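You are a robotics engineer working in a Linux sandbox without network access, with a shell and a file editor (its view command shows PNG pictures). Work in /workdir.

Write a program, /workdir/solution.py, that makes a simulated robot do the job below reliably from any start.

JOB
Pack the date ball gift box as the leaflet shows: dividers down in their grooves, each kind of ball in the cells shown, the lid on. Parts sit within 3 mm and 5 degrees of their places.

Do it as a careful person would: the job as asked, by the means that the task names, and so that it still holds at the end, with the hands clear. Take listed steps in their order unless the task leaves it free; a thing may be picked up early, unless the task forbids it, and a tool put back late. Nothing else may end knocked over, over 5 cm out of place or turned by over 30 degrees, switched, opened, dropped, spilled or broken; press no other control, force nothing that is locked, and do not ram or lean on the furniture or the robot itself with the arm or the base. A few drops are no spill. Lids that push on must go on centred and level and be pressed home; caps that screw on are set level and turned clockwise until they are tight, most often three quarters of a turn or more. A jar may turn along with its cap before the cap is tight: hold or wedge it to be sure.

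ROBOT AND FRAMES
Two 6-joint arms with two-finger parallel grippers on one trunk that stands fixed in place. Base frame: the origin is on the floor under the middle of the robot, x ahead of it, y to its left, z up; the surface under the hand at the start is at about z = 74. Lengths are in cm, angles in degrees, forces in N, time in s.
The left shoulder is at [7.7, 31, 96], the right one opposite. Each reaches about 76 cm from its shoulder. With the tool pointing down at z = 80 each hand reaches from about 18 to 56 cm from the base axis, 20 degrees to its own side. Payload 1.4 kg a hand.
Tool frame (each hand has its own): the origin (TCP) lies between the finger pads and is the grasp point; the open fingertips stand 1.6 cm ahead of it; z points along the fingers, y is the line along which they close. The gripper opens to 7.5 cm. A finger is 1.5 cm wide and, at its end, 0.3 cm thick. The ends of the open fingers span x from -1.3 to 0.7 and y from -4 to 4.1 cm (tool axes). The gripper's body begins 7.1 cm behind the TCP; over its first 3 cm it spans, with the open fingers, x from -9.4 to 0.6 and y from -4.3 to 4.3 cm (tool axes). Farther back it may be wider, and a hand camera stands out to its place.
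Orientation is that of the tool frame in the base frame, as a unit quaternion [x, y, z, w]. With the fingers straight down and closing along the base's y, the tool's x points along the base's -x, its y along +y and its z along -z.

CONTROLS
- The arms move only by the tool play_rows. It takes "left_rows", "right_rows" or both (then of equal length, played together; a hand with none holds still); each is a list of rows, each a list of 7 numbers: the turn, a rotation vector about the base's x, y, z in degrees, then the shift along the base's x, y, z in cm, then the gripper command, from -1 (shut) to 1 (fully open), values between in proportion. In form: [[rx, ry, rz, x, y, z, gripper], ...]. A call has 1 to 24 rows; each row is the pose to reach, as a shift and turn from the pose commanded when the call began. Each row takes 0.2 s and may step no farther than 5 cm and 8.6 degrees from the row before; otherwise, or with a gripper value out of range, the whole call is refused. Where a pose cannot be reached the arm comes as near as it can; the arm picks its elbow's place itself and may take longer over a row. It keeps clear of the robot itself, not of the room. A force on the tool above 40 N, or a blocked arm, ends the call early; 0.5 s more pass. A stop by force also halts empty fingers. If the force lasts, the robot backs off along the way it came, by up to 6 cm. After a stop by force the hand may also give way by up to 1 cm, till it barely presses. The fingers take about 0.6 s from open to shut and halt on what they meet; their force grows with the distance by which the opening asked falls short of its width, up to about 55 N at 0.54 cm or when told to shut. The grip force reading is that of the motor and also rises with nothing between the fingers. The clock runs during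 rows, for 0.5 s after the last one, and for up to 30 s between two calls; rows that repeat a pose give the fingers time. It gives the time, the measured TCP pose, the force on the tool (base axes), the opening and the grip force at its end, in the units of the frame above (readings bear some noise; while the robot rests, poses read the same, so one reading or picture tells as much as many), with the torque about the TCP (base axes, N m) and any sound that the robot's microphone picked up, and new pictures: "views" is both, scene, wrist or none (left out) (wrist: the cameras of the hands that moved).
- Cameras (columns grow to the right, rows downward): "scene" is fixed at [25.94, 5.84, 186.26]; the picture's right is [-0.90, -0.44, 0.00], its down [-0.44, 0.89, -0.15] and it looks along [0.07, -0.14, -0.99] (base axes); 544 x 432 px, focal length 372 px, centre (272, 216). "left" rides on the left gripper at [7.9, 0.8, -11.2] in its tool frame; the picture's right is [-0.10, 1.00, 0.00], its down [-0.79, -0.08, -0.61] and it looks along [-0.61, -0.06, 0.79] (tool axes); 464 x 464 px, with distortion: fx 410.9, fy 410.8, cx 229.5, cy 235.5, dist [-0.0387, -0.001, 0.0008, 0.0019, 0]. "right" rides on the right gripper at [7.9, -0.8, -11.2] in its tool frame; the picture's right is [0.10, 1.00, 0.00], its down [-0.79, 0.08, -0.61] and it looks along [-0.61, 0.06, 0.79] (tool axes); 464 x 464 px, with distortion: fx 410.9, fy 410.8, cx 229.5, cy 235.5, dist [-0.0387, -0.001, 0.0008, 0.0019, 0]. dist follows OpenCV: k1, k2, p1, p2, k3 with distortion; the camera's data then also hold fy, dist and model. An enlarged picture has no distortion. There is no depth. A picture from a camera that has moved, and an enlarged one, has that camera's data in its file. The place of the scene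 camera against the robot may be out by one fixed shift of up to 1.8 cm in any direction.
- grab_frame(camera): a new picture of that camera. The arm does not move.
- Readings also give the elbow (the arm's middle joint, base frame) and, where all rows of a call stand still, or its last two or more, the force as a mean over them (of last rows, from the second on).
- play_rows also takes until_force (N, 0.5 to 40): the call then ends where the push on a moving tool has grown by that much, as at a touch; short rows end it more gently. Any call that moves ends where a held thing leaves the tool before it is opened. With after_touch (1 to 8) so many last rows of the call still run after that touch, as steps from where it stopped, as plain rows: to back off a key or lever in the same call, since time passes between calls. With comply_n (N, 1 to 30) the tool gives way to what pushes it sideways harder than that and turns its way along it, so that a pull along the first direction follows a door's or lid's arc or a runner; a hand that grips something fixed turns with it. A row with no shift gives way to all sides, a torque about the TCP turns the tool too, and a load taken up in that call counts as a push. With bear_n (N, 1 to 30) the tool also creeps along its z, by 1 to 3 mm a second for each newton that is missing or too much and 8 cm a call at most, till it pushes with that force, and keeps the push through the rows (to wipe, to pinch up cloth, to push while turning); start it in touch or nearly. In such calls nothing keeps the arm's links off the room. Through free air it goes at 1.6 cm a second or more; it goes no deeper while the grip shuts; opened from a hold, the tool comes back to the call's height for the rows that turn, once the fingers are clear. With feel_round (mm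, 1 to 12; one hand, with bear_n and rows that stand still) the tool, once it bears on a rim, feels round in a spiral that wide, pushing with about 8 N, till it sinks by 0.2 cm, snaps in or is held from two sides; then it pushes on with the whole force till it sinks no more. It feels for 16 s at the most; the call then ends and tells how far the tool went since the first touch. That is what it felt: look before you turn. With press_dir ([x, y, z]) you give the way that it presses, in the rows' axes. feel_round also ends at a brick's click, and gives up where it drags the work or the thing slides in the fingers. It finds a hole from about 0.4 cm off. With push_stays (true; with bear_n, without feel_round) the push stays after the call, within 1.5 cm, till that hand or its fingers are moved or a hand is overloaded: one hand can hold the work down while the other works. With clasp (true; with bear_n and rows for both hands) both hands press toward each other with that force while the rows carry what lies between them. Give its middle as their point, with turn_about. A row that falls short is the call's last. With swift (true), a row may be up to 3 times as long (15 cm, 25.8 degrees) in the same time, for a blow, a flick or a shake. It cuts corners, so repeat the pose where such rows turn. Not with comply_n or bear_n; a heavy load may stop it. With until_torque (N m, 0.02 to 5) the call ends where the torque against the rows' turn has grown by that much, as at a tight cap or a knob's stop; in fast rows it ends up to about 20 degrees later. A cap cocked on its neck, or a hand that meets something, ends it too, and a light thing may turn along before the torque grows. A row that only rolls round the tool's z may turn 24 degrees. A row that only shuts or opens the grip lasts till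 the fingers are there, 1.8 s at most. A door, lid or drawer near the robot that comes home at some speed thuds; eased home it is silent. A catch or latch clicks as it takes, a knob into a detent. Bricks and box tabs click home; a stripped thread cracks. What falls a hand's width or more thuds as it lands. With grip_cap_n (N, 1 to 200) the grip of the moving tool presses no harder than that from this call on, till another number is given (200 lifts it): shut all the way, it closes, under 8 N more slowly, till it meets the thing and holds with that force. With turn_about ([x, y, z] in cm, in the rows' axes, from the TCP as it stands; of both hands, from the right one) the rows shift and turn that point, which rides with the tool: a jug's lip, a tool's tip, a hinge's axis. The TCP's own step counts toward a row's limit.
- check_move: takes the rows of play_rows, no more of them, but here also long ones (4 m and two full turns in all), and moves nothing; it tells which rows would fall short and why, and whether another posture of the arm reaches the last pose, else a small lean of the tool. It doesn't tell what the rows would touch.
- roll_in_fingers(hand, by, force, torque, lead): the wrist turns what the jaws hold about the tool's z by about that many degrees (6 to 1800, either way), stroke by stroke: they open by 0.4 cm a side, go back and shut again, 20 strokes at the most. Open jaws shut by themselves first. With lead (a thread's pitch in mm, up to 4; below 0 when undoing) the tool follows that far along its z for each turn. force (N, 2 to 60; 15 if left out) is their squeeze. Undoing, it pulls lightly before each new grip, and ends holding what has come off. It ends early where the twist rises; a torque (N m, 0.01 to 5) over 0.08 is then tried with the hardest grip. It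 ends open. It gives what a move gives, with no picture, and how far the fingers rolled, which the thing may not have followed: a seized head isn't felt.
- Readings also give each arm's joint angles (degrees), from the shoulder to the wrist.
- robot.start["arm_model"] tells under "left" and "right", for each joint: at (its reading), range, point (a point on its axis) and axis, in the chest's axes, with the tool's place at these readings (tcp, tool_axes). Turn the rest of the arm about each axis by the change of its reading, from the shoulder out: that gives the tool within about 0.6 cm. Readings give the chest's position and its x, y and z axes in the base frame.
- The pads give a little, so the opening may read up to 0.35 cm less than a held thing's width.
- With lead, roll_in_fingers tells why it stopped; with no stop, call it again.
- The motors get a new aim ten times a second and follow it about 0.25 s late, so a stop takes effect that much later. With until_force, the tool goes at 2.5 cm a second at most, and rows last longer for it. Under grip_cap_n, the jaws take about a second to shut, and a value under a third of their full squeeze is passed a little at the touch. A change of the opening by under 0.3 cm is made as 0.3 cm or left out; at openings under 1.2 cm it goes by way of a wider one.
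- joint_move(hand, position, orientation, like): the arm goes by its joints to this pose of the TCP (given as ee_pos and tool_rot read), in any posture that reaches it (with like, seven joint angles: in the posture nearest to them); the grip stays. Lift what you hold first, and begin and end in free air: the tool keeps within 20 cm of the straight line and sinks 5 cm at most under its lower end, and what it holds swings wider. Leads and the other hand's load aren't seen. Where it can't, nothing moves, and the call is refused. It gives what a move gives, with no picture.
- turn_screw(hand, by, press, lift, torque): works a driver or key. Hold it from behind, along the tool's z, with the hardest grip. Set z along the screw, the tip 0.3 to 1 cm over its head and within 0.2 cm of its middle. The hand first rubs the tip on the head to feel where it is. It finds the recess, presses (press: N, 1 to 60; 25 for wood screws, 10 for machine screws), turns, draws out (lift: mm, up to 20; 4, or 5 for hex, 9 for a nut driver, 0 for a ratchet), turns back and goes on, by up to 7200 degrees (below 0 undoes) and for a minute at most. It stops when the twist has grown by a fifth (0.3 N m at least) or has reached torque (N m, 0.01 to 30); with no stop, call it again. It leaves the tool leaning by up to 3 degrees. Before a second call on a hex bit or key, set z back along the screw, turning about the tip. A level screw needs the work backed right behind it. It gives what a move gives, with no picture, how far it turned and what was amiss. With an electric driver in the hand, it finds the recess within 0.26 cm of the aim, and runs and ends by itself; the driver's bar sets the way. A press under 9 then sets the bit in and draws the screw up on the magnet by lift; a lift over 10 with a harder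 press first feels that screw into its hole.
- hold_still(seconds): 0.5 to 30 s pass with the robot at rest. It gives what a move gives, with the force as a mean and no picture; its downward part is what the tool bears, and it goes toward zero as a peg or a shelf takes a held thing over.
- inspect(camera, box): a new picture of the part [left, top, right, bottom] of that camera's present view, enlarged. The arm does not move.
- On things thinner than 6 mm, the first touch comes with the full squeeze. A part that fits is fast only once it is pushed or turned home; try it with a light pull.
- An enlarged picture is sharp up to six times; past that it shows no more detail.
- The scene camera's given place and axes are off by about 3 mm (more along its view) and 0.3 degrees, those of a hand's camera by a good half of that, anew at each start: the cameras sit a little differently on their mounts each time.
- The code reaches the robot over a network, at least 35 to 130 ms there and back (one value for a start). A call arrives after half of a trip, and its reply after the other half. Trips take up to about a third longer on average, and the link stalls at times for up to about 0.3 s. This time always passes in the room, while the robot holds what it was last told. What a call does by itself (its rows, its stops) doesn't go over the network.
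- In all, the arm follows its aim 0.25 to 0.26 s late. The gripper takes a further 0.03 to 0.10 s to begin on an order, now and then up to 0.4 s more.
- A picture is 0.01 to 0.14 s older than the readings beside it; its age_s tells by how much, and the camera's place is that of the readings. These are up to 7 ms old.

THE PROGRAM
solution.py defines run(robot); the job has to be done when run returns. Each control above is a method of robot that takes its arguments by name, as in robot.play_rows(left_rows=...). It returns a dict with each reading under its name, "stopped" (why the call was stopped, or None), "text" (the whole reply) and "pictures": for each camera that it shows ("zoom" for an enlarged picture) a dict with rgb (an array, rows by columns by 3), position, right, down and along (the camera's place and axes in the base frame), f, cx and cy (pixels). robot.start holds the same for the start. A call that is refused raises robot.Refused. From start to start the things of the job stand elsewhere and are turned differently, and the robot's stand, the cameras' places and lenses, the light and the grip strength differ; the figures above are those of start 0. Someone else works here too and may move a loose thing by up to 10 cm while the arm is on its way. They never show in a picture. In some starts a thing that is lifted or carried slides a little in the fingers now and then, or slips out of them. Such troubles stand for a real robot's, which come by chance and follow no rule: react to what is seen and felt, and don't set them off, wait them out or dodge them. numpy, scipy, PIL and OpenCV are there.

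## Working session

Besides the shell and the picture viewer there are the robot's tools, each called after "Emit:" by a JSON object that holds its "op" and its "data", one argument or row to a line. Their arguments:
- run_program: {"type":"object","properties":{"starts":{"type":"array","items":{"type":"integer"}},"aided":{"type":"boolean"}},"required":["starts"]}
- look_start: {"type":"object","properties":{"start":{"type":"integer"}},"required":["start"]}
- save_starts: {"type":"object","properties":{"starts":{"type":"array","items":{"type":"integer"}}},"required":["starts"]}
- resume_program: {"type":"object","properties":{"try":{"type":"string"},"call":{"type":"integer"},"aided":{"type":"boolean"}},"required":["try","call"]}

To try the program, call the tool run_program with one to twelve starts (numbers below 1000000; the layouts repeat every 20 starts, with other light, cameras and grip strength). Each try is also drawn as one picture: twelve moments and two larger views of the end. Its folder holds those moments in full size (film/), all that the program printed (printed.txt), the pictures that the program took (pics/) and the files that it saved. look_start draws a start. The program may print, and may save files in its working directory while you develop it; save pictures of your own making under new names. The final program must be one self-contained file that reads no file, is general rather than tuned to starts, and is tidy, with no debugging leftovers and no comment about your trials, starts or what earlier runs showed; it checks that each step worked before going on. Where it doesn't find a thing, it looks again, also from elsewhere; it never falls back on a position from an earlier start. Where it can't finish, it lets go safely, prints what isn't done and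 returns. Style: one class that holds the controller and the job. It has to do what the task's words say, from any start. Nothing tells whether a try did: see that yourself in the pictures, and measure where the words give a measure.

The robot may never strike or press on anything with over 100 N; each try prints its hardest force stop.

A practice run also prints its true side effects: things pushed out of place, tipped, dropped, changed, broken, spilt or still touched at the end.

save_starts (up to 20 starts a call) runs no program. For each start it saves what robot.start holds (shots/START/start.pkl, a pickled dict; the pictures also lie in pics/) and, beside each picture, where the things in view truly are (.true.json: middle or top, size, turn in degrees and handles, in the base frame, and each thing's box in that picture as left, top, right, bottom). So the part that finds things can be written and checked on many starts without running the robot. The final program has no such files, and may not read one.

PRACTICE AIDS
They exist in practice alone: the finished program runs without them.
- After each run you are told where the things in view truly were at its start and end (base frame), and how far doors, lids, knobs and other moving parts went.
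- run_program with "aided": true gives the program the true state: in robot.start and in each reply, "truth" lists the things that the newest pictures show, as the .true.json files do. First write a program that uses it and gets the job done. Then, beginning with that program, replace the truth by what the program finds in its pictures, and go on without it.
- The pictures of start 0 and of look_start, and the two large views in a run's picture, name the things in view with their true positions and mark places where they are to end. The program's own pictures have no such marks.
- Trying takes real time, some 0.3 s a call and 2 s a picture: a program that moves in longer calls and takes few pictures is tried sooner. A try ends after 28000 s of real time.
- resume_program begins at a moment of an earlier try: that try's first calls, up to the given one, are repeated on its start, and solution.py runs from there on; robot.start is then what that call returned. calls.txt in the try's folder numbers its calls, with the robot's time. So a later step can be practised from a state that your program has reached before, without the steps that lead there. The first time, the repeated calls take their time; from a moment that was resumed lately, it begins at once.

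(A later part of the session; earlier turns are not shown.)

```bash
cd /workdir && wc -l src/*.py devtail.py && cat src/a_geometry.py src/b_models.py
```

```text
  205 src/a_geometry.py
  112 src/b_models.py
  261 src/c_vision.py
  120 src/cc_balls.py
   26 src/d_setup.py
  242 src/e_arms.py
  173 src/f_job.py
  210 src/g_balls.py
  115 devtail.py
 1464 total
"""Pack the date ball gift box: dividers, balls by the leaflet's key, lid.

Each part is a model made of blocks, fitted to the edges in the pictures. The fit also tells where
the hands truly are, so every close move is steered by what the cameras see. While one hand sets a
divider or the lid, the other hand's camera watches from the side. Lengths are in cm, angles in degrees.
"""
from itertools import product
from types import SimpleNamespace as Bag

import cv2
import numpy as np
from scipy.spatial.transform import Rotation as Rot

TABLE_Z = 74.0
PITCH, FLOOR, RIM = 4.6, 0.8, 3.0                # the box: cell size, height of its floor and its rim
CARD_HEIGHT, LONG_HALF, SHORT_HALF = 2.2, 14.0, 4.8
RACK_TOP, RACK_PITCH = 1.2, 3.09
LID_HEIGHT, KNOB_HEIGHT, LID_REST = 4.0, 2.2, 0.9
BALL_RADIUS, BALL_Z = 1.66, TABLE_Z + 1.85       # a ball lies on the table or on the thin tray
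CELLS = np.array([(x, y, FLOOR + 1.6) for x in (PITCH / 2, -PITCH / 2) for y in PITCH * np.arange(2.5, -3, -1)])
FULL_OPENING, FINGER_TIP, ARM_GAP = 7.5, 1.6, 6.0
PLAIN, WOOD, RED, BLANK = range(4)               # what a block is made of; BLANK only hides things
STEP_NEEDED = np.array([0.13, 0.10, 0.10])       # least step of redness, warmth, brightness at an edge
KINDS = ["coconut", "plain date", "sesame", "pistachio"]
PRINTED_TONES = np.array([(0.1, 0.12, -0.3), (0.32, 0.35, -1.3), (0.2, 0.37, -0.6), (0.08, 0.39, -0.9)])  # against paper
BALL_GRIP, FULL_GRIP, BALL_TILTS = 1.5, 200, np.arange(-14, 36, 7)
BALL_IN_HAND, KNOB_IN_HAND = np.array([-0.2, 0, 1.05]), np.array([-0.3, 0, 0.7])
JOINTS = [0, 1, 3, 4, 5, 6]
SHOULDER, ELBOW = 1, 2                           # the shoulder raises and lowers the hand most exactly
JOINT_DRAG = np.array([0.22, 0.8, 0.48, 0.5, 0.55, 0.36])       # first guess of each joint's dead band
JOINT_SCATTER = np.array([0.07, 0.06, 0.13, 0.15, 0.13, 0.11])  # how exactly each joint can be set
JOINT_RUN_UP = np.array([0.3, 0.3, 0.4, 0.7, 0.6, 0.5])         # the shortest move that ends so exactly
JOINT_STIFFNESS = np.array([80, 80, 80, 10, 10, 10])            # N m per radian
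HAND_SPHERES = np.array([(0, 0, -0.5, 3.5), (-2.5, 0, -4, 4.5), (-1.5, 0, -8.5, 5), (-7, 0, -8.5, 5),
                         (-4.4, 0, -14, 5), (7.9, 0, -11.2, 3)])
UP = np.array([0.0, 0.0, 1.0])

# How far a fit may move a body: turns about, then shifts along, its own axes.
HAND_SLACK = (2.0, 2.0, 2.0, 0.6, 0.6, 0.6)
RESTING_SLACK = (0.01, 0.01, 0.7, 0.3, 0.3, 0.005)
RACKED_SLACK = (2.0, 0.1, 0.6, 0.2, 0.06, 0.01)
SEATED_SLACK = (1.0, 0.1, 0.3, 0.07, 0.04, 0.02)
PINCHED_SLACK = (0.5, 3.0, 0.5, 0.4, 0.15, 0.4)
KNOB_SLACK = (1.5, 1.5, 2.0, 0.3, 0.3, 0.3)
GROOVED_SLACK = (1.0, 2.0, 0.3, 0.07, 0.06, 0.5)


# ---------------------------------------------------------------- geometry

def frame(pos=(0, 0, 0), yaw=0.0, pitch=0.0, roll=0.0):
    T = np.eye(4)
    T[:3, :3] = Rot.from_euler("ZYX", [yaw, pitch, roll], degrees=True).as_matrix()
    T[:3, 3] = pos
    return T


def tool_frame(pos, yaw=0.0, tilt=0.0):
    """Fingers down, leaning forward by tilt in the direction yaw, with the camera behind them."""
    return frame(pos, yaw, 180 - tilt)


def turn(rotvec):
    return cv2.Rodrigues(np.radians(np.asarray(rotvec, float)))[0]


def inv(T):
    return np.linalg.inv(T)


def apply(T, points):
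    return np.asarray(points, float) @ T[:3, :3].T + T[:3, 3]


def gap(A, B):
    """Turn and shift that take pose A to pose B, in the outer axes."""
    return np.r_[Rot.from_matrix(B[:3, :3] @ A[:3, :3].T).as_rotvec(degrees=True), B[:3, 3] - A[:3, 3]]


def moved(T, step):
    M = np.eye(4)
    M[:3, :3] = turn(step[:3]) @ T[:3, :3]
    M[:3, 3] = T[:3, 3] + step[3:]
    return M


def raised(T, height):
    return frame(height * UP) @ T


def yaw_of(T):
    return np.degrees(np.arctan2(T[1, 0], T[0, 0]))


def bearing(vector):
    return np.degrees(np.arctan2(vector[1], vector[0]))


def wrap(angle, period=360):
    return (angle + period / 2) % period - period / 2


def norm(v):
    return np.linalg.norm(v, axis=-1)


def unit(v):
    return v / np.maximum(norm(v), 1e-9)[..., None]


def forward(arm, q):
    """Tool pose, Jacobian (per degree) and joint places of an arm at these joint angles."""
    R, p = arm.chest[:3, :3], arm.chest[:3, 3]
    axes, places = [], []
    for axis, point, angle in zip(arm.axes, arm.points, q - arm.zero):
        axes.append(R @ axis)
        places.append(R @ point + p)
        R = R @ turn(axis * angle)
        p = places[-1] - R @ point
    T = np.eye(4)
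    T[:3, :3], T[:3, 3] = R @ arm.tool[:3, :3], R @ arm.tool[:3, 3] + p
    axes, places = np.array(axes), np.array(places)
    return T, np.vstack([axes.T, np.radians(1) * np.cross(axes, T[:3, 3] - places).T]), places


def inverse(arm, goal, q, margin=2.0):
    """Joint angles for a pose, and by how much it is missed. The place counts for more than the turn."""
    weight = np.array([1, 1, 1, 5, 5, 5])
    low, high = arm.limits[:, 0] + margin, arm.limits[:, 1] - margin
    q = np.clip(q, low, high)
    for _ in range(40):
        T, J, _ = forward(arm, q)
        miss, J = gap(T, goal) * weight, J * weight[:, None]
        step = np.linalg.solve(J.T @ J + 1e-3 * np.eye(6), J.T @ miss)
        J = J * ~(((q <= low) & (step < 0)) | ((q >= high) & (step > 0)))
        step = np.linalg.solve(J.T @ J + 1e-3 * np.eye(6), J.T @ miss)
        q = np.clip(q + step * min(1, 20 / max(np.abs(step).max(), 1e-9)), low, high)
        if np.abs(step).max() < 1e-3:
            break
    return q, norm(miss)


def arm_spheres(arm, q):
    """Centres and radii of spheres that cover an arm from its elbow on."""
    T, _, places = forward(arm, q)
    links = np.vstack([np.linspace(places[2], places[3], 5), places[4]])
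    return np.vstack([apply(T, HAND_SPHERES[:, :3]), links]), np.r_[HAND_SPHERES[:, 3], [5] * 6]


def body_gap(arm, T):
    """The room that a hand at this pose has from the robot's mounting plate, trunk and shoulder."""
    centres = apply(T, HAND_SPHERES[:, :3])
    x, y, z = apply(inv(arm.chest), centres).T
    gaps = [norm(np.maximum(np.c_[x, np.abs(y), z] - corner, 0)) for corner in ((17.3, 99, -11.7), (17.3, 10, -6))]
    return (np.array(gaps + [norm((centres - arm.base)[:, :2]) - 6.5]) - HAND_SPHERES[:, 3]).min() - 1.7


def tip_frame(pos, yaw=0.0, tilt=0.0):
    """The tool's pose when the fingertips are at pos."""
    return tool_frame(pos, yaw, tilt) @ frame((0, 0, -FINGER_TIP))


def holding(point, in_hand, yaw, tilt):
    """The tool's pose when this point of the hand is at that point."""
    return tool_frame(point, yaw, tilt) @ frame(-in_hand)


def paced(start, poses):
    """The same poses, with more put between those that lie too far apart for a row."""
    rows = []
    for T in poses:
        step = gap(start, T)
        n = int(max(norm(step[:3]) / 8.2, norm(step[3:]) / 4.6)) + 1
        rows += [moved(start, step * k / n) for k in range(1, n + 1)]
        start = T
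    return rows


def rest_angles(arm, goal):
    """Joint angles from which a pose is best sought: the elbow up, the arm swung toward it."""
    side, radial = np.sign(arm.axes[0][2]), bearing(goal[:3, 3] - arm.base)
    return np.array([side * radial, 35, 75, 60, 90, side * wrap(radial - bearing(goal[:3, 1]) + 90)])


def swing(arm, T):
    return np.kron(np.eye(2), frame(yaw=bearing(T[:3, 3] - arm.base))[:3, :3])


def true_pose(arm, read):
    """Where the hand is when its motors read this pose. The error swings round with the arm."""
    return moved(read, swing(arm, read) @ arm.bias)


def read_pose(arm, true):
    read = true
    for _ in range(3):
        read = moved(true, -swing(arm, read) @ arm.bias)
    return read


def viewpoint(arm, target, heading, elevation, distance):
    """The pose of a hand whose camera has the target in the upper part of its picture, clear of the fingers."""
    sight = arm.hand.mount[:3, :3] @ unit(np.array([0, -0.3, 1]))
    T = tool_frame((0, 0, 0), heading, 90 - elevation - np.degrees(np.arctan2(-sight[0], sight[2])))
    T[:3, 3] = target - T[:3, :3] @ (arm.hand.mount[:3, 3] + distance * sight)
    return T

# ---------------------------------------------------------------- models of the parts

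def block(x, y, z, stuff, bevel=0.0):
    return [min(x), min(y), min(z), max(x), max(y), max(z), stuff, bevel]


def make_shape(blocks, ends=(), step=0.8):
    """A model made of blocks, with points strung along its edges. The ends are the points by which it is lined up."""
    blocks = np.array(blocks, float)
    rows = []
    for b, a in product(blocks, range(3)):
        length = b[3 + a] - b[a]
        if b[6] == BLANK or length < 0.22:
            continue
        n = max(1, round(length / (step if length > 3 else step / 2)))
        for signs, k in product(product((-1, 1), repeat=2), range(n)):
            outward = np.insert(signs, a, 0)
            point = (b[:3] + b[3:6] + outward * (b[3:6] - b[:3])) / 2
            point[a] = b[a] + length * (k + 0.5) / n
            rows.append([*point, *np.eye(3)[a], *outward, length / n, b[6], b[7]])
    rows = np.array(rows).reshape(-1, 12)
    points, axes, outward = rows[:, :3], rows[:, 3:6], rows[:, 6:9]
    across, filled = np.cross(axes, outward), 0
    for probe in (outward, -outward, across, -across):
        p = (points + 0.01 * probe)[:, None]
        within = ((p > blocks[:, :3]) & (p < blocks[:, 3:6])).all(2)
        filled = filled + (within & (blocks[:, 6] == rows[:, 10:11])).any(1)
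    rows = rows[filled % 2 == 1]
    return Bag(blocks=blocks, points=rows[:, :3], axes=rows[:, 3:6], outward=rows[:, 6:9], span=rows[:, 9],
               stuff=rows[:, 10], bevel=rows[:, 11], ends=np.array(list(ends), float))


def between(half, cuts, width):
    """The stretches that remain of -half..half when slots of this width are cut at these places."""
    ends = [-half] + [c + s * width / 2 for c in cuts for s in (-1, 1)] + [half]
    return list(zip(ends[::2], ends[1::2]))


def box_shape():
    blocks = [block((-5.8, 5.8), (-15, 15), (0, FLOOR), WOOD, 0.1)]
    for s in (-1, 1):
        blocks += [block((s * 4.9, s * 5.3), (-14.5, 14.5), (FLOOR, RIM), WOOD, 0.05),
                   block((-4.9, 4.9), (s * 14.1, s * 14.5), (FLOOR, RIM), WOOD, 0.05)]
        for z, width in (((FLOOR, RIM - 0.2), 0.42), ((RIM - 0.2, RIM), 0.62)):
            blocks += [block((s * 4.6, s * 4.9), y, z, WOOD) for y in between(14.1, PITCH * np.arange(-2, 3), width)]
            blocks += [block(x, (s * 13.8, s * 14.1), z, WOOD) for x in between(4.6, [0], width)]
    return make_shape(blocks)


def divider_shape(long):
    """Along x, standing on z = 0. The long one has five slots from above, a short one has one from below."""
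    half, cuts = (LONG_HALF, PITCH * np.arange(-2, 3)) if long else (SHORT_HALF, [0])
    layers = [((0, 1.07), [], 0), ((1.07, 2.0), cuts, 0.42), ((2.0, CARD_HEIGHT), cuts, 0.62)]
    blocks = [block(x, (-0.145, 0.145), z if long else CARD_HEIGHT - np.array(z), RED)
              for z, slots, width in layers for x in between(half, slots, width)]
    return make_shape(blocks, [(-half, 0, 0), (half, 0, 0)], 0.6)


def rack_shape():
    middle = -2.5 * RACK_PITCH
    blocks = [block((-14.85, 14.85), (middle - 9.38, middle + 9.38), (0, RACK_TOP), WOOD, 0.3)]
    for s, y in product((-1, 1), between(9.25, RACK_PITCH * np.arange(-2.5, 3), 0.6)):
        blocks.append(block((s * 2.2, s * 3.4), middle + np.array(y), (RACK_TOP, RACK_TOP + 0.7), WOOD))
    return make_shape(blocks)


def lid_shape():
    top = LID_HEIGHT
    blocks = [block((-5.73, 5.73), (-0.8, 0.8), (top, top + 0.03), WOOD),
              block((-1.3, 1.3), (-1.3, 1.3), (top, top + KNOB_HEIGHT), BLANK)]
    for s in (-1, 1):
        blocks += [block((s * 5.4, s * 5.7), (-14.9, 14.9), (0, top), RED),
                   block((-5.4, 5.4), (s * 14.6, s * 14.9), (0, top), RED),
                   block((s * 4.2, s * 5.4), (-14.6, 14.6), (top - 0.3, top), RED),
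                   block((-4.2, 4.2), (s * 13.4, s * 14.6), (top - 0.3, top), RED),
                   block((s * 5.7, s * 5.73), (-0.8, 0.8), (0, top), WOOD)]
    return make_shape(blocks, product((-5.4, 5.4), (-14.6, 14.6), [0]))


def ball_shape():
    return make_shape([block((-r, r), (-r, r), (-h, h), BLANK) for r, h in ((1.7, 0.6), (1.2, 1.6))], [(0, 0, 0)])


def gripper_hulls(width, own):
    """Corners of convex pieces that cover a gripper, in its tool frame."""
    sections = [(1.9, -1.0, 0.8, 0.5), (-1.6, -3.0, 1.1, 1.15), (-5.2, -5.4, 1.5, 2.8), (-7.1, -9.4, 1.6, 3.1)]
    hulls = [[(x, s * (width / 2 + y), z) for z, front, back, thick in pair for x in (front, back) for y in (-0.2, thick)]
             for s in (-1, 1) for pair in zip(sections, sections[1:])]
    hulls.append(list(product((-9.4, -0.5 if own else 1.6), (-5.2, 5.2), (-6.6, -10.2))))
    return hulls if own else hulls + [list(product((-8, -1), (-3.5, 3.5), (-10, -22))),
                                      list(product((-1, 10), (-3, 3), (-9, -14)))]


def body(name, shape, local, parent=None, slack=None):
    """Something with a pose, which may ride on another body."""
    return Bag(name=name, shape=shape, local=local, parent=parent, slack=slack, seen=False, kind=None)


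def pose_of(thing):
    return thing.local if thing.parent is None else pose_of(thing.parent) @ thing.local


def rides_on(thing, other):
    return thing is other or (thing.parent is not None and rides_on(thing.parent, other))


def attach(thing, parent, slack):
    pose = pose_of(thing)
    thing.parent, thing.slack = parent, slack
    thing.local = pose if parent is None else inv(pose_of(parent)) @ pose
```

```bash
cd /workdir && cat src/e_arms.py
```

```text
class Packer:
    """The controller and the job."""

    def __init__(self, robot):
        self.robot = robot
        self.left, self.right = self.arms = [make_arm(robot.start, name) for name in ("left", "right")]
        self.box = body("box", box_shape(), frame((38, -5, TABLE_Z)), slack=RESTING_SLACK)
        self.lid = body("lid", lid_shape(), frame((55, -5, TABLE_Z + LID_REST)), slack=RESTING_SLACK)
        self.rack = body("rack", rack_shape(), frame((39, -28, TABLE_Z)), slack=RESTING_SLACK)
        self.dividers = [body("short divider" if k else "long divider", divider_shape(k == 0),
                              frame((0, -k * RACK_PITCH, RACK_TOP)), self.rack, RACKED_SLACK) for k in range(6)]
        self.balls, self.vacated, self.key = [], [], None

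    # ------------------------------------------------------------ moving

    def other(self, arm):
        return self.left if arm is self.right else self.right

    def note(self, reply):
        for arm in self.arms:
            sense(arm, reply)
        return reply

    def play(self, arm, poses, **options):
        """Command these poses, a row each. Tells whether they were played to the end."""
        while len(poses):
            rows = [[*map(float, gap(arm.command, T)), 2 * arm.opening / FULL_OPENING - 1] for T in poses[:24]]
            reply = self.note(self.robot.play_rows(**{arm.name + "_rows": rows}, views="none", **options))
            arm.command, poses = poses[:24][-1], poses[24:]
            if reply["stopped"] or "out of reach" in reply["text"]:
                arm.command, arm.adrift = arm.read, True
                return False
        return True

    def grip(self, arm, opening, **cap):
        """Work the fingers. The joints are not led meanwhile, or they would creep on."""
        arm.opening = opening
        self.play(arm, paced(arm.command, [forward(arm, arm.q + arm.sag)[0]] * (8 if cap else 3)), **cap)

    def drive(self, arm, path, free):
        """Take the joints along a path. Each is led by its dead band, which free moves measure."""
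        heading, turning_point, commands = np.zeros(6), arm.q, []
        for last, q in zip([arm.q, *path], path):
            onward = np.where(np.abs(q - last) > 0.015, np.sign(q - last), heading)
            heading, turning_point = onward, np.where(onward != heading, last, turning_point)
            commands.append(q + arm.sag + heading * arm.drag)
        poses = [forward(arm, q)[0] for q in commands + [commands[-1]] * 2]
        if not self.play(arm, paced(arm.command, poses)):
            return False
        error = path[-1] - arm.q
        if free and arm.adrift:
            arm.command, arm.adrift = forward(arm, commands[-1] - error)[0], False
        elif free and np.abs(error).max() < 1.8:
            telling = (heading * (arm.q - turning_point) > 0.08) | (heading * error > 0)
            error = np.clip(error, -0.7, 0.7) * telling
            arm.sag = 0.98 * arm.sag + 0.3 * error
            arm.drag = np.clip(arm.drag + 0.2 * heading * error, 0.1, 1.8)
        return True

    def move(self, arm, goals, pace=2.5, free=True):
        """Straight lines through these poses of the hand, easing in at the last."""
        poses, last = [], arm.read
        for goal in goals:
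            goal = read_pose(arm, goal)
            step = gap(last, goal)
            n = int(max(norm(step[3:]), norm(step[:3]) / 2.2) / pace) + 1
            poses += [moved(last, step * k / n) for k in range(1, n + 1)]
            last = goal
        poses[-1:] = [moved(last, -step / n * share) for share in (0.5, 0.2, 0.07, 0)]
        path = [arm.q]
        for T in poses:
            path.append(inverse(arm, T, path[-1])[0])
        return self.drive(arm, path[1:], free)

    def shift_joints(self, arm, step, free=True):
        """A small move of some joints. Those that have too short a way take a run-up; the shoulder ends sinking."""
        goal, heading = arm.q + step, np.sign(step)
        heading[SHOULDER] = abs(heading[SHOULDER])
        back = step - heading * np.maximum(heading * step, JOINT_RUN_UP)
        if np.abs(back).max() > 0.01:
            self.drive(arm, [arm.q + back], free)
        run = heading * np.maximum(heading * (goal - arm.q), 0)
        return self.drive(arm, [arm.q + run * (1 - left ** 2) for left in np.linspace(1, 0, 8)[1:]], free)

    def sink(self, arm, angle):
        """Lower the hand by the shoulder alone, pushing a little harder where it stops short."""
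        goal = arm.q[SHOULDER] + angle
        for extra in (0, 0.3, 0.7):
            if arm.q[SHOULDER] < goal - 0.25:
                self.shift_joints(arm, np.eye(6)[SHOULDER] * (goal + extra - arm.q[SHOULDER]), False)

    def nudge(self, arm, goal, points, free=True):
        """A fine move that brings these points of the hand where the goal has them, with as few joints as will do."""
        J, now = forward(arm, arm.q)[1], apply(arm.hand.local, points)
        effect = np.vstack([J[3:] + np.radians(1) * np.cross(J[:3].T, r).T for r in now - arm.hand.local[:3, 3]])
        weight = np.r_[np.tile([1, 1, 0.5], len(now)), [0.03] * 3]
        effect = np.vstack([effect, J[:3]]) * weight[:, None]
        wanted = np.r_[(apply(goal, points) - now).ravel(), gap(arm.hand.local, goal)[:3]] * weight
        options = []
        for used in product((0, 1), repeat=6):
            step = np.linalg.lstsq(effect * used, wanted, rcond=None)[0] * used
            scatter = ((effect * used * (JOINT_SCATTER + 0.04 * np.abs(step))) ** 2).sum()
            options.append((norm(effect @ step - wanted) ** 2 + 0.7 * scatter, step))
        return self.shift_joints(arm, min(options[1:], key=lambda option: option[0])[1], free)

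    def bear(self, arm, goal, force, point):
        """Push down at a point, on the way to a pose as read: each joint is led by as much as its load bends it."""
        J, q = forward(arm, arm.q)[1], inverse(arm, goal, arm.q, -5)[0]
        lever = (point - arm.hand.local[:3, 3]) / 100
        torques = np.degrees(J[3:].T @ -UP) / 100 + J[:3].T @ np.cross(lever, -UP)
        lead = np.degrees(force * torques / JOINT_STIFFNESS) + arm.drag * np.sign(np.round(q - arm.q, 1))
        steps = np.linspace(inverse(arm, arm.command, arm.q, -5)[0], q + arm.sag + lead, 5)[[1, 2, 3, 4, 4, 4]]
        return self.play(arm, paced(arm.command, [forward(arm, step)[0] for step in steps]))

    def travel(self, arm, goal, site, height=88.0):
        """Rise, cross to another site at a safe height, and sink to the goal. If the trunk is in the way, go out first."""
        arm.site, arm.bias = site, arm.biases.get(site, arm.bias)
        for outward in (0, 5):
            arm.hand.local = true_pose(arm, arm.read)
            start = frame((outward, 0, 0)) @ arm.hand.local
            way = [start] * bool(outward) + [raised(T, max(0, height - T[2, 3])) for T in (start, goal)]
            if self.move(arm, way + [goal], 3.0):
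                return True
            if body_gap(arm, arm.read) > 0:
                break
        return False

    def park(self, arm):
        side = 1 if arm is self.left else -1
        self.travel(arm, tool_frame((25, 52 * side, 100)), "park", 98)

    def miss(self, arm, goal):
        """How far the arm falls short of a pose."""
        return inverse(arm, read_pose(arm, goal), rest_angles(arm, goal), 4.0)[1]

    def clearance(self, arm, goal, other_goal):
        """The gap between the arms when this one is at its goal and the other at the other."""
        (a, ra), (b, rb) = (arm_spheres(one, inverse(one, T, rest_angles(one, T))[0])
                            for one, T in ((arm, goal), (self.other(arm), other_goal)))
        return (norm(a[:, None] - b) - ra[:, None] - rb).min()

    def strain(self, arm, poses, bend=95):
        """How ill these poses suit an arm: 100 and more is out of reach, and a stretched elbow is set less exactly."""
        reached = [inverse(arm, read_pose(arm, T), rest_angles(arm, T), 4.0) for T in poses]
        cramped = max(0, -min(body_gap(arm, read_pose(arm, T)) for T in poses))
        return max(100 + miss if miss > 0.3 else max(0, bend - q[ELBOW]) for q, miss in reached) + 12 * cramped

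    # ------------------------------------------------------------ looking

    def view_of(self, arm, picture):
        arm.read = camera_frame(picture) @ inv(arm.hand.mount)
        arm.q, arm.hand.local = inverse(arm, arm.read, arm.q, -5)[0], true_pose(arm, arm.read)
        hands = [a.hand for a in self.arms]
        held = [part for part in self.dividers + [self.lid] if any(part.parent is hand for hand in hands)]
        return make_view(picture, arm.hand, hands, held + [ball for ball in self.balls if ball.parent is not None])

    def snap(self, arm):
        return self.view_of(arm, self.robot.grab_frame(camera=arm.name)["pictures"][arm.name])

    def zoom(self, arm, points, margin=1.5):
        """An enlarged picture of these points, with a margin in cm."""
        camera = aimed(arm.lens)
        pixels, depth = project(camera, points)
        half = min(np.ptp(pixels, axis=0).max() / 2 + margin * camera.f[0] / depth.min(), 231)
        middle = np.clip((pixels.min(0) + pixels.max(0)) / 2, half, 463 - half)
        reply = self.robot.inspect(camera=arm.name, box=[int(v) for v in np.r_[middle - half, middle + half]])
        return self.view_of(arm, reply["pictures"]["zoom"])

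    def with_load(self, part):
        """A part and the dividers that stand in it."""
        return [part] + [d for d in self.dividers if d.parent is part]

    def settle(self, views, parts, reaches=(1.0, 0.5, 0.25, 0.15), least=0.55):
        """Fit models to pictures. Where all of them are well matched, learn from that where the hands are."""
        bodies = parts + [view.eye for view in views]
        before = [b.local for b in bodies]
        fit(views, parts, reaches)
        if any(view.share < least or view.found < 25 for view in views):
            for b, local in zip(bodies, before):
                b.local = local
            return False
        for arm in self.arms:
            if any(view.eye is arm.hand for view in views):
                arm.bias = arm.biases[arm.site] = swing(arm, arm.read).T @ gap(arm.read, arm.hand.local)
        return True

    def recognise(self, arm, part, afar=False):
        """Find a part in the hand's picture. From close by a small offset is the hand's error, a large one a moved part."""
        view, parts, expected = self.snap(arm), self.with_load(part), part.local
        hand, doubt = arm.hand.local, 0 if afar else 2.0 if arm.site in arm.biases else 6.0
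        share, relative = 0.6, None
        for span, turn_by, step in [(20, 30, 1.0)] if afar else [(5, 6, 0.7), (13, 35, 1.0)]:
            for _, pose in seek(aimed(view), parts, span, turn_by, step) if share < 0.7 else ():
                part.local = pose
                fit([view], parts, (1.6, 1.0, 0.5, 0.25), rigid=True)
                if view.share > share and view.found > 40:
                    share, relative = view.share, inv(arm.hand.local) @ part.local
                part.local, arm.hand.local = expected, hand
        if relative is None:
            return False
        level = np.r_[np.degrees(np.cross((hand @ relative)[:3, 2], UP)), 0, 0, 0]
        seen = moved(hand, level) @ relative
        if norm(seen[:2, 3] - expected[:2, 3]) > doubt or abs(yaw_of(seen) - yaw_of(expected)) > 1 + 1.5 * doubt:
            part.local = frame((*seen[:2, 3], expected[2, 3]), yaw_of(seen))
        arm.hand.local = part.local @ inv(relative)
        if not self.settle([view], parts, (0.3, 0.15)):
            part.local, arm.hand.local = expected, hand
            return False
        part.seen = True
        return True

    def outlook(self, arm, target, angles, others=()):
        """The first pose, of (bearing, elevation, range), that sees the target, clear of the other hand's poses."""
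        options = []
        for heading, elevation, distance in angles:
            T = viewpoint(arm, target, heading, elevation, distance)
            crowding = max([0] + [ARM_GAP - self.clearance(arm, T, other) for other in others])
            options.append((max(self.miss(arm, T) - 0.3, 0) + crowding, T))
            if options[-1][0] == 0:
                break
        return min(options, key=lambda option: option[0])[1]

    def face(self, arm, target, site, elevation, distance):
        """Turn the hand's camera on a target, from straight behind it if the arm reaches that."""
        radial = bearing(target - arm.base)
        angles = [(share * radial, elevation - less, distance - less / 4) for less in (0, 8, 16) for share in (0, 0.5, 1)]
        self.travel(arm, self.outlook(arm, target, angles), site)

    def find(self, arm, part, centre=(0, 0, 2)):
        """Look at a whole part from close by, so that the hand knows where it is. If need be, search from afar first."""
        for shift in [None] * part.seen + [(0, 0, 0), (0, -13, 0), (0, 13, 0), (-8, 0, 0), (8, 0, 0)]:
            if shift:
                guess, part.local = part.local, frame(shift) @ part.local
                self.face(arm, apply(part.local, centre), "afar", 50, 46)
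                if not self.recognise(arm, part, True):
                    part.local = guess
                    continue
            self.face(arm, apply(part.local, centre), part.name, 60, 35)
            if self.recognise(arm, part):
                return
        raise RuntimeError(f"the {part.name} was not found")
```

```bash
cd /workdir && cat src/f_job.py
```

```text
    # ------------------------------------------------------------ setting a part into or onto the box

    def offset(self, part, place):
        """How far the key points of a part are from where this place on the box has them, in the place's axes."""
        return apply(inv(self.box.local @ place) @ pose_of(part), part.shape.ends) - part.shape.ends

    def watch(self, arm, part, coarse=False):
        """Both cameras look at the box and at the part that the hand holds over it."""
        is_ball, ends = part.kind is not None, apply(pose_of(part), part.shape.ends)
        views = [self.snap(arm), self.zoom(self.other(arm), ends, 9 if is_ball else 3.5)]
        reaches = (1.6, 1.0, 0.5, 0.25, 0.15) if coarse else (0.6, 0.3, 0.15)
        if not is_ball:
            return self.settle(views, self.with_load(self.box) + [part], reaches) and part.share > 0.45
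        if not self.settle(views, self.with_load(self.box), reaches):
            return False
        centre, match = trace(views, pose_of(part)[:3, 3], 0.8 if coarse else 0.4)
        if match[0] > 0.15:
            part.local[:3, 3] = apply(inv(pose_of(part.parent)), centre)
        part.share = match[0]
        return True

    def station(self, arm, over, target, bearings):
        """Bring the other hand to where it sees a point of the box from the side, clear of the arm's pose over it."""
        watcher, stands = self.other(arm), ((35, 36), (42, 38), (35, 42), (42, 46))
        angles = [(yaw_of(self.box.local) + a, rise, far) for a in bearings for rise, far in stands]
        others = [raised(self.box.local @ over, height) for height in (-1, 6)]
        goal = self.outlook(watcher, apply(self.box.local, target), angles, others)
        if norm(gap(watcher.hand.local, goal)[3:]) > 1.5:
            self.travel(watcher, goal, "watch")

    def bring(self, arm, part, entry, target, bearings):
        """Carry a part over its entry, till both cameras have it and the box in sight."""
        for attempt in range(4):
            over = raised(entry, 2.5) @ inv(part.local)
            if attempt:
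                self.park(arm)
                self.find(self.other(arm), self.box)
                self.station(arm, raised(over, -2.5), target, np.roll(bearings, 1 - attempt))
            before = self.box.local
            self.travel(arm, before @ over, "box", (before @ over)[2, 3] + 1.5)
            if not self.holds(arm):
                return False
            if self.other(arm).site != "watch":
                self.station(arm, raised(over, -2.5), target, bearings)
            seen = self.recognise(self.other(arm), self.box)
            if seen and norm(gap(before, self.box.local)[3:]) < 1.5 and self.watch(arm, part, True):
                return True
        return False

    def holds(self, arm):
        return arm.hand.width > 0.1

    def landing(self, arm, part, entry):
        """The shoulder turn that lowers a held part to the height of entry, and its offsets from entry there."""
        before, hand = self.offset(part, entry), arm.hand.local
        arm.hand.local = moved(hand, forward(arm, arm.q)[1][:, SHOULDER])
        rate = self.offset(part, entry) - before
        arm.hand.local = hand
        angle = -before[:, 2].mean() / rate[:, 2].mean()
        return angle, before + angle * rate

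    def line_up(self, arm, part, entry, tolerance):
        """Nudge a part till the shoulder alone would lower it into its entry. The last word is the cameras'."""
        seen = True
        for patience in range(24):
            angle, error = self.landing(arm, part, entry)
            if not (0.2 < angle < 1.2 and (np.abs(error) < tolerance * (1 + 0.07 * patience)).all()):
                swing_down = forward(arm, arm.q)[1][:, SHOULDER]
                goal = moved(self.box.local @ entry @ inv(part.local), swing_down * 0.5 / swing_down[5])
                seen = False
                if not self.nudge(arm, goal, apply(part.local, part.shape.ends)):
                    break
            elif seen:
                return True
            elif not (seen := self.watch(arm, part)):
                break
        return False

    def enter(self, arm, part, entry, tolerance, depth):
        """Line a part up just over its entry and lower it, again and again till all its ends are in."""
        for _ in range(8):
            if not self.line_up(arm, part, entry, np.array(tolerance)):
                return False
            per_cm = -1 / forward(arm, arm.q)[1][5, SHOULDER]
            self.sink(arm, self.landing(arm, part, entry)[0] + depth * per_cm)
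            if not self.watch(arm, part):
                return False
            heights = self.offset(part, entry)[:, 2]
            if heights.max() < -0.12:
                return True
            self.drive(arm, [arm.q - np.eye(6)[SHOULDER] * (0.5 - heights.mean()) * per_cm * k / 3 for k in (1, 2, 3)], True)
            if not self.watch(arm, part):
                return False
        return False

    def press(self, arm, part, place):
        """Push a part straight down, harder only where it sticks, till it is home. Then take the push off."""
        start, force, way = arm.read, 2, self.offset(part, place)[:, 2].max()
        while force < 35:
            sunk = start[2, 3] - arm.read[2, 3]
            if not self.bear(arm, raised(start, -sunk - 0.4), force, pose_of(part)[:3, 3]):
                break
            if start[2, 3] - arm.read[2, 3] < sunk + 0.2:
                force += 3
            if start[2, 3] - arm.read[2, 3] > way - 0.3:
                if not self.watch(arm, part) or self.offset(part, place)[:, 2].max() < 0.12:
                    break
        self.bear(arm, arm.read, 0, pose_of(part)[:3, 3])

    # ------------------------------------------------------------ dividers

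    def pinch(self, arm, part, grasp, opening, parts):
        """Close the fingers on a part, steering by the parts that the camera sees there."""
        arm.opening = opening
        for height in (3.5, 0):
            self.move(arm, [raised(pose_of(part) @ grasp, height)])
            if not self.settle([self.snap(arm)], parts, least=0.45) or part.share < 0.5:
                break
        else:
            self.grip(arm, 0, grip_cap_n=FULL_GRIP)
            if self.holds(arm):
                return True
            self.grip(arm, opening)
        self.move(arm, [raised(arm.hand.local, 4)])
        return False

    def take_divider(self, divider, grasp):
        """Take a divider by its faces where it stands in the rack or the box. They turn it into line with the pads."""
        if not self.pinch(self.right, divider, grasp, 2.2, self.with_load(divider.parent)):
            return False
        attach(divider, self.right.hand, PINCHED_SLACK)
        held = inv(divider.local)
        divider.local = inv(tool_frame(held[:3, 3] * [1, 0, 1], 0, np.degrees(np.arctan2(held[0, 2], -held[2, 2]))))
        return True

    def set_divider(self, k):
        arm, divider = self.right, self.dividers[k]
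        place = frame((0, PITCH * (k - 3), FLOOR)) if k else frame((0, 0, FLOOR), 90)
        entry, target = raised(place, CARD_HEIGHT - 0.05), apply(place, (0 if k else 4, 0, 3))
        bearings = (-70, -55, -40) if k else (-25, -40, -10)
        grasps = [tip_frame((-PITCH / 2, 0, CARD_HEIGHT - 1.15), 0, tilt) for tilt in range(0, 36, 5)]
        costs = [self.strain(arm, [raised(self.box.local @ place @ grasp, h) for h in (2, 5)]) for grasp in grasps]
        grasp = grasps[np.argmin(costs + 2.5 * np.arange(len(costs)))]
        for attempt in range(4):
            self.find(arm, self.rack, (0, -2.5 * RACK_PITCH, 2))
            self.station(arm, entry @ grasp, target, bearings)
            if self.take_divider(divider, grasp):
                break
        else:
            raise RuntimeError(f"the {divider.name} could not be taken from the rack")
        self.move(arm, [raised(arm.hand.local, 4)])
        for attempt in range(4):
            if not self.bring(arm, divider, entry, target, bearings):
                raise RuntimeError(f"the {divider.name} was lost on the way")
            if self.enter(arm, divider, entry, (0.05, 0.08, 0.15), 0.45):
                break
        else:
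            raise RuntimeError(f"the {divider.name} did not find its grooves")
        for attempt in range(3):
            self.press(arm, divider, place)
            self.grip(arm, 1.4)
            attach(divider, self.box, GROOVED_SLACK)
            divider.local[:2, 3] = place[:2, 3]
            self.move(arm, [raised(arm.hand.local, 5)])
            self.settle([self.snap(arm), self.snap(self.left)], self.with_load(self.box), (0.6, 0.3, 0.15))
            if divider.share > 0.5 and self.offset(divider, place)[:, 2].max() < 0.2:
                divider.local, divider.slack = place, SEATED_SLACK
                return
            if not self.take_divider(divider, grasp):
                break
        raise RuntimeError(f"the {divider.name} is not down in its grooves")
```

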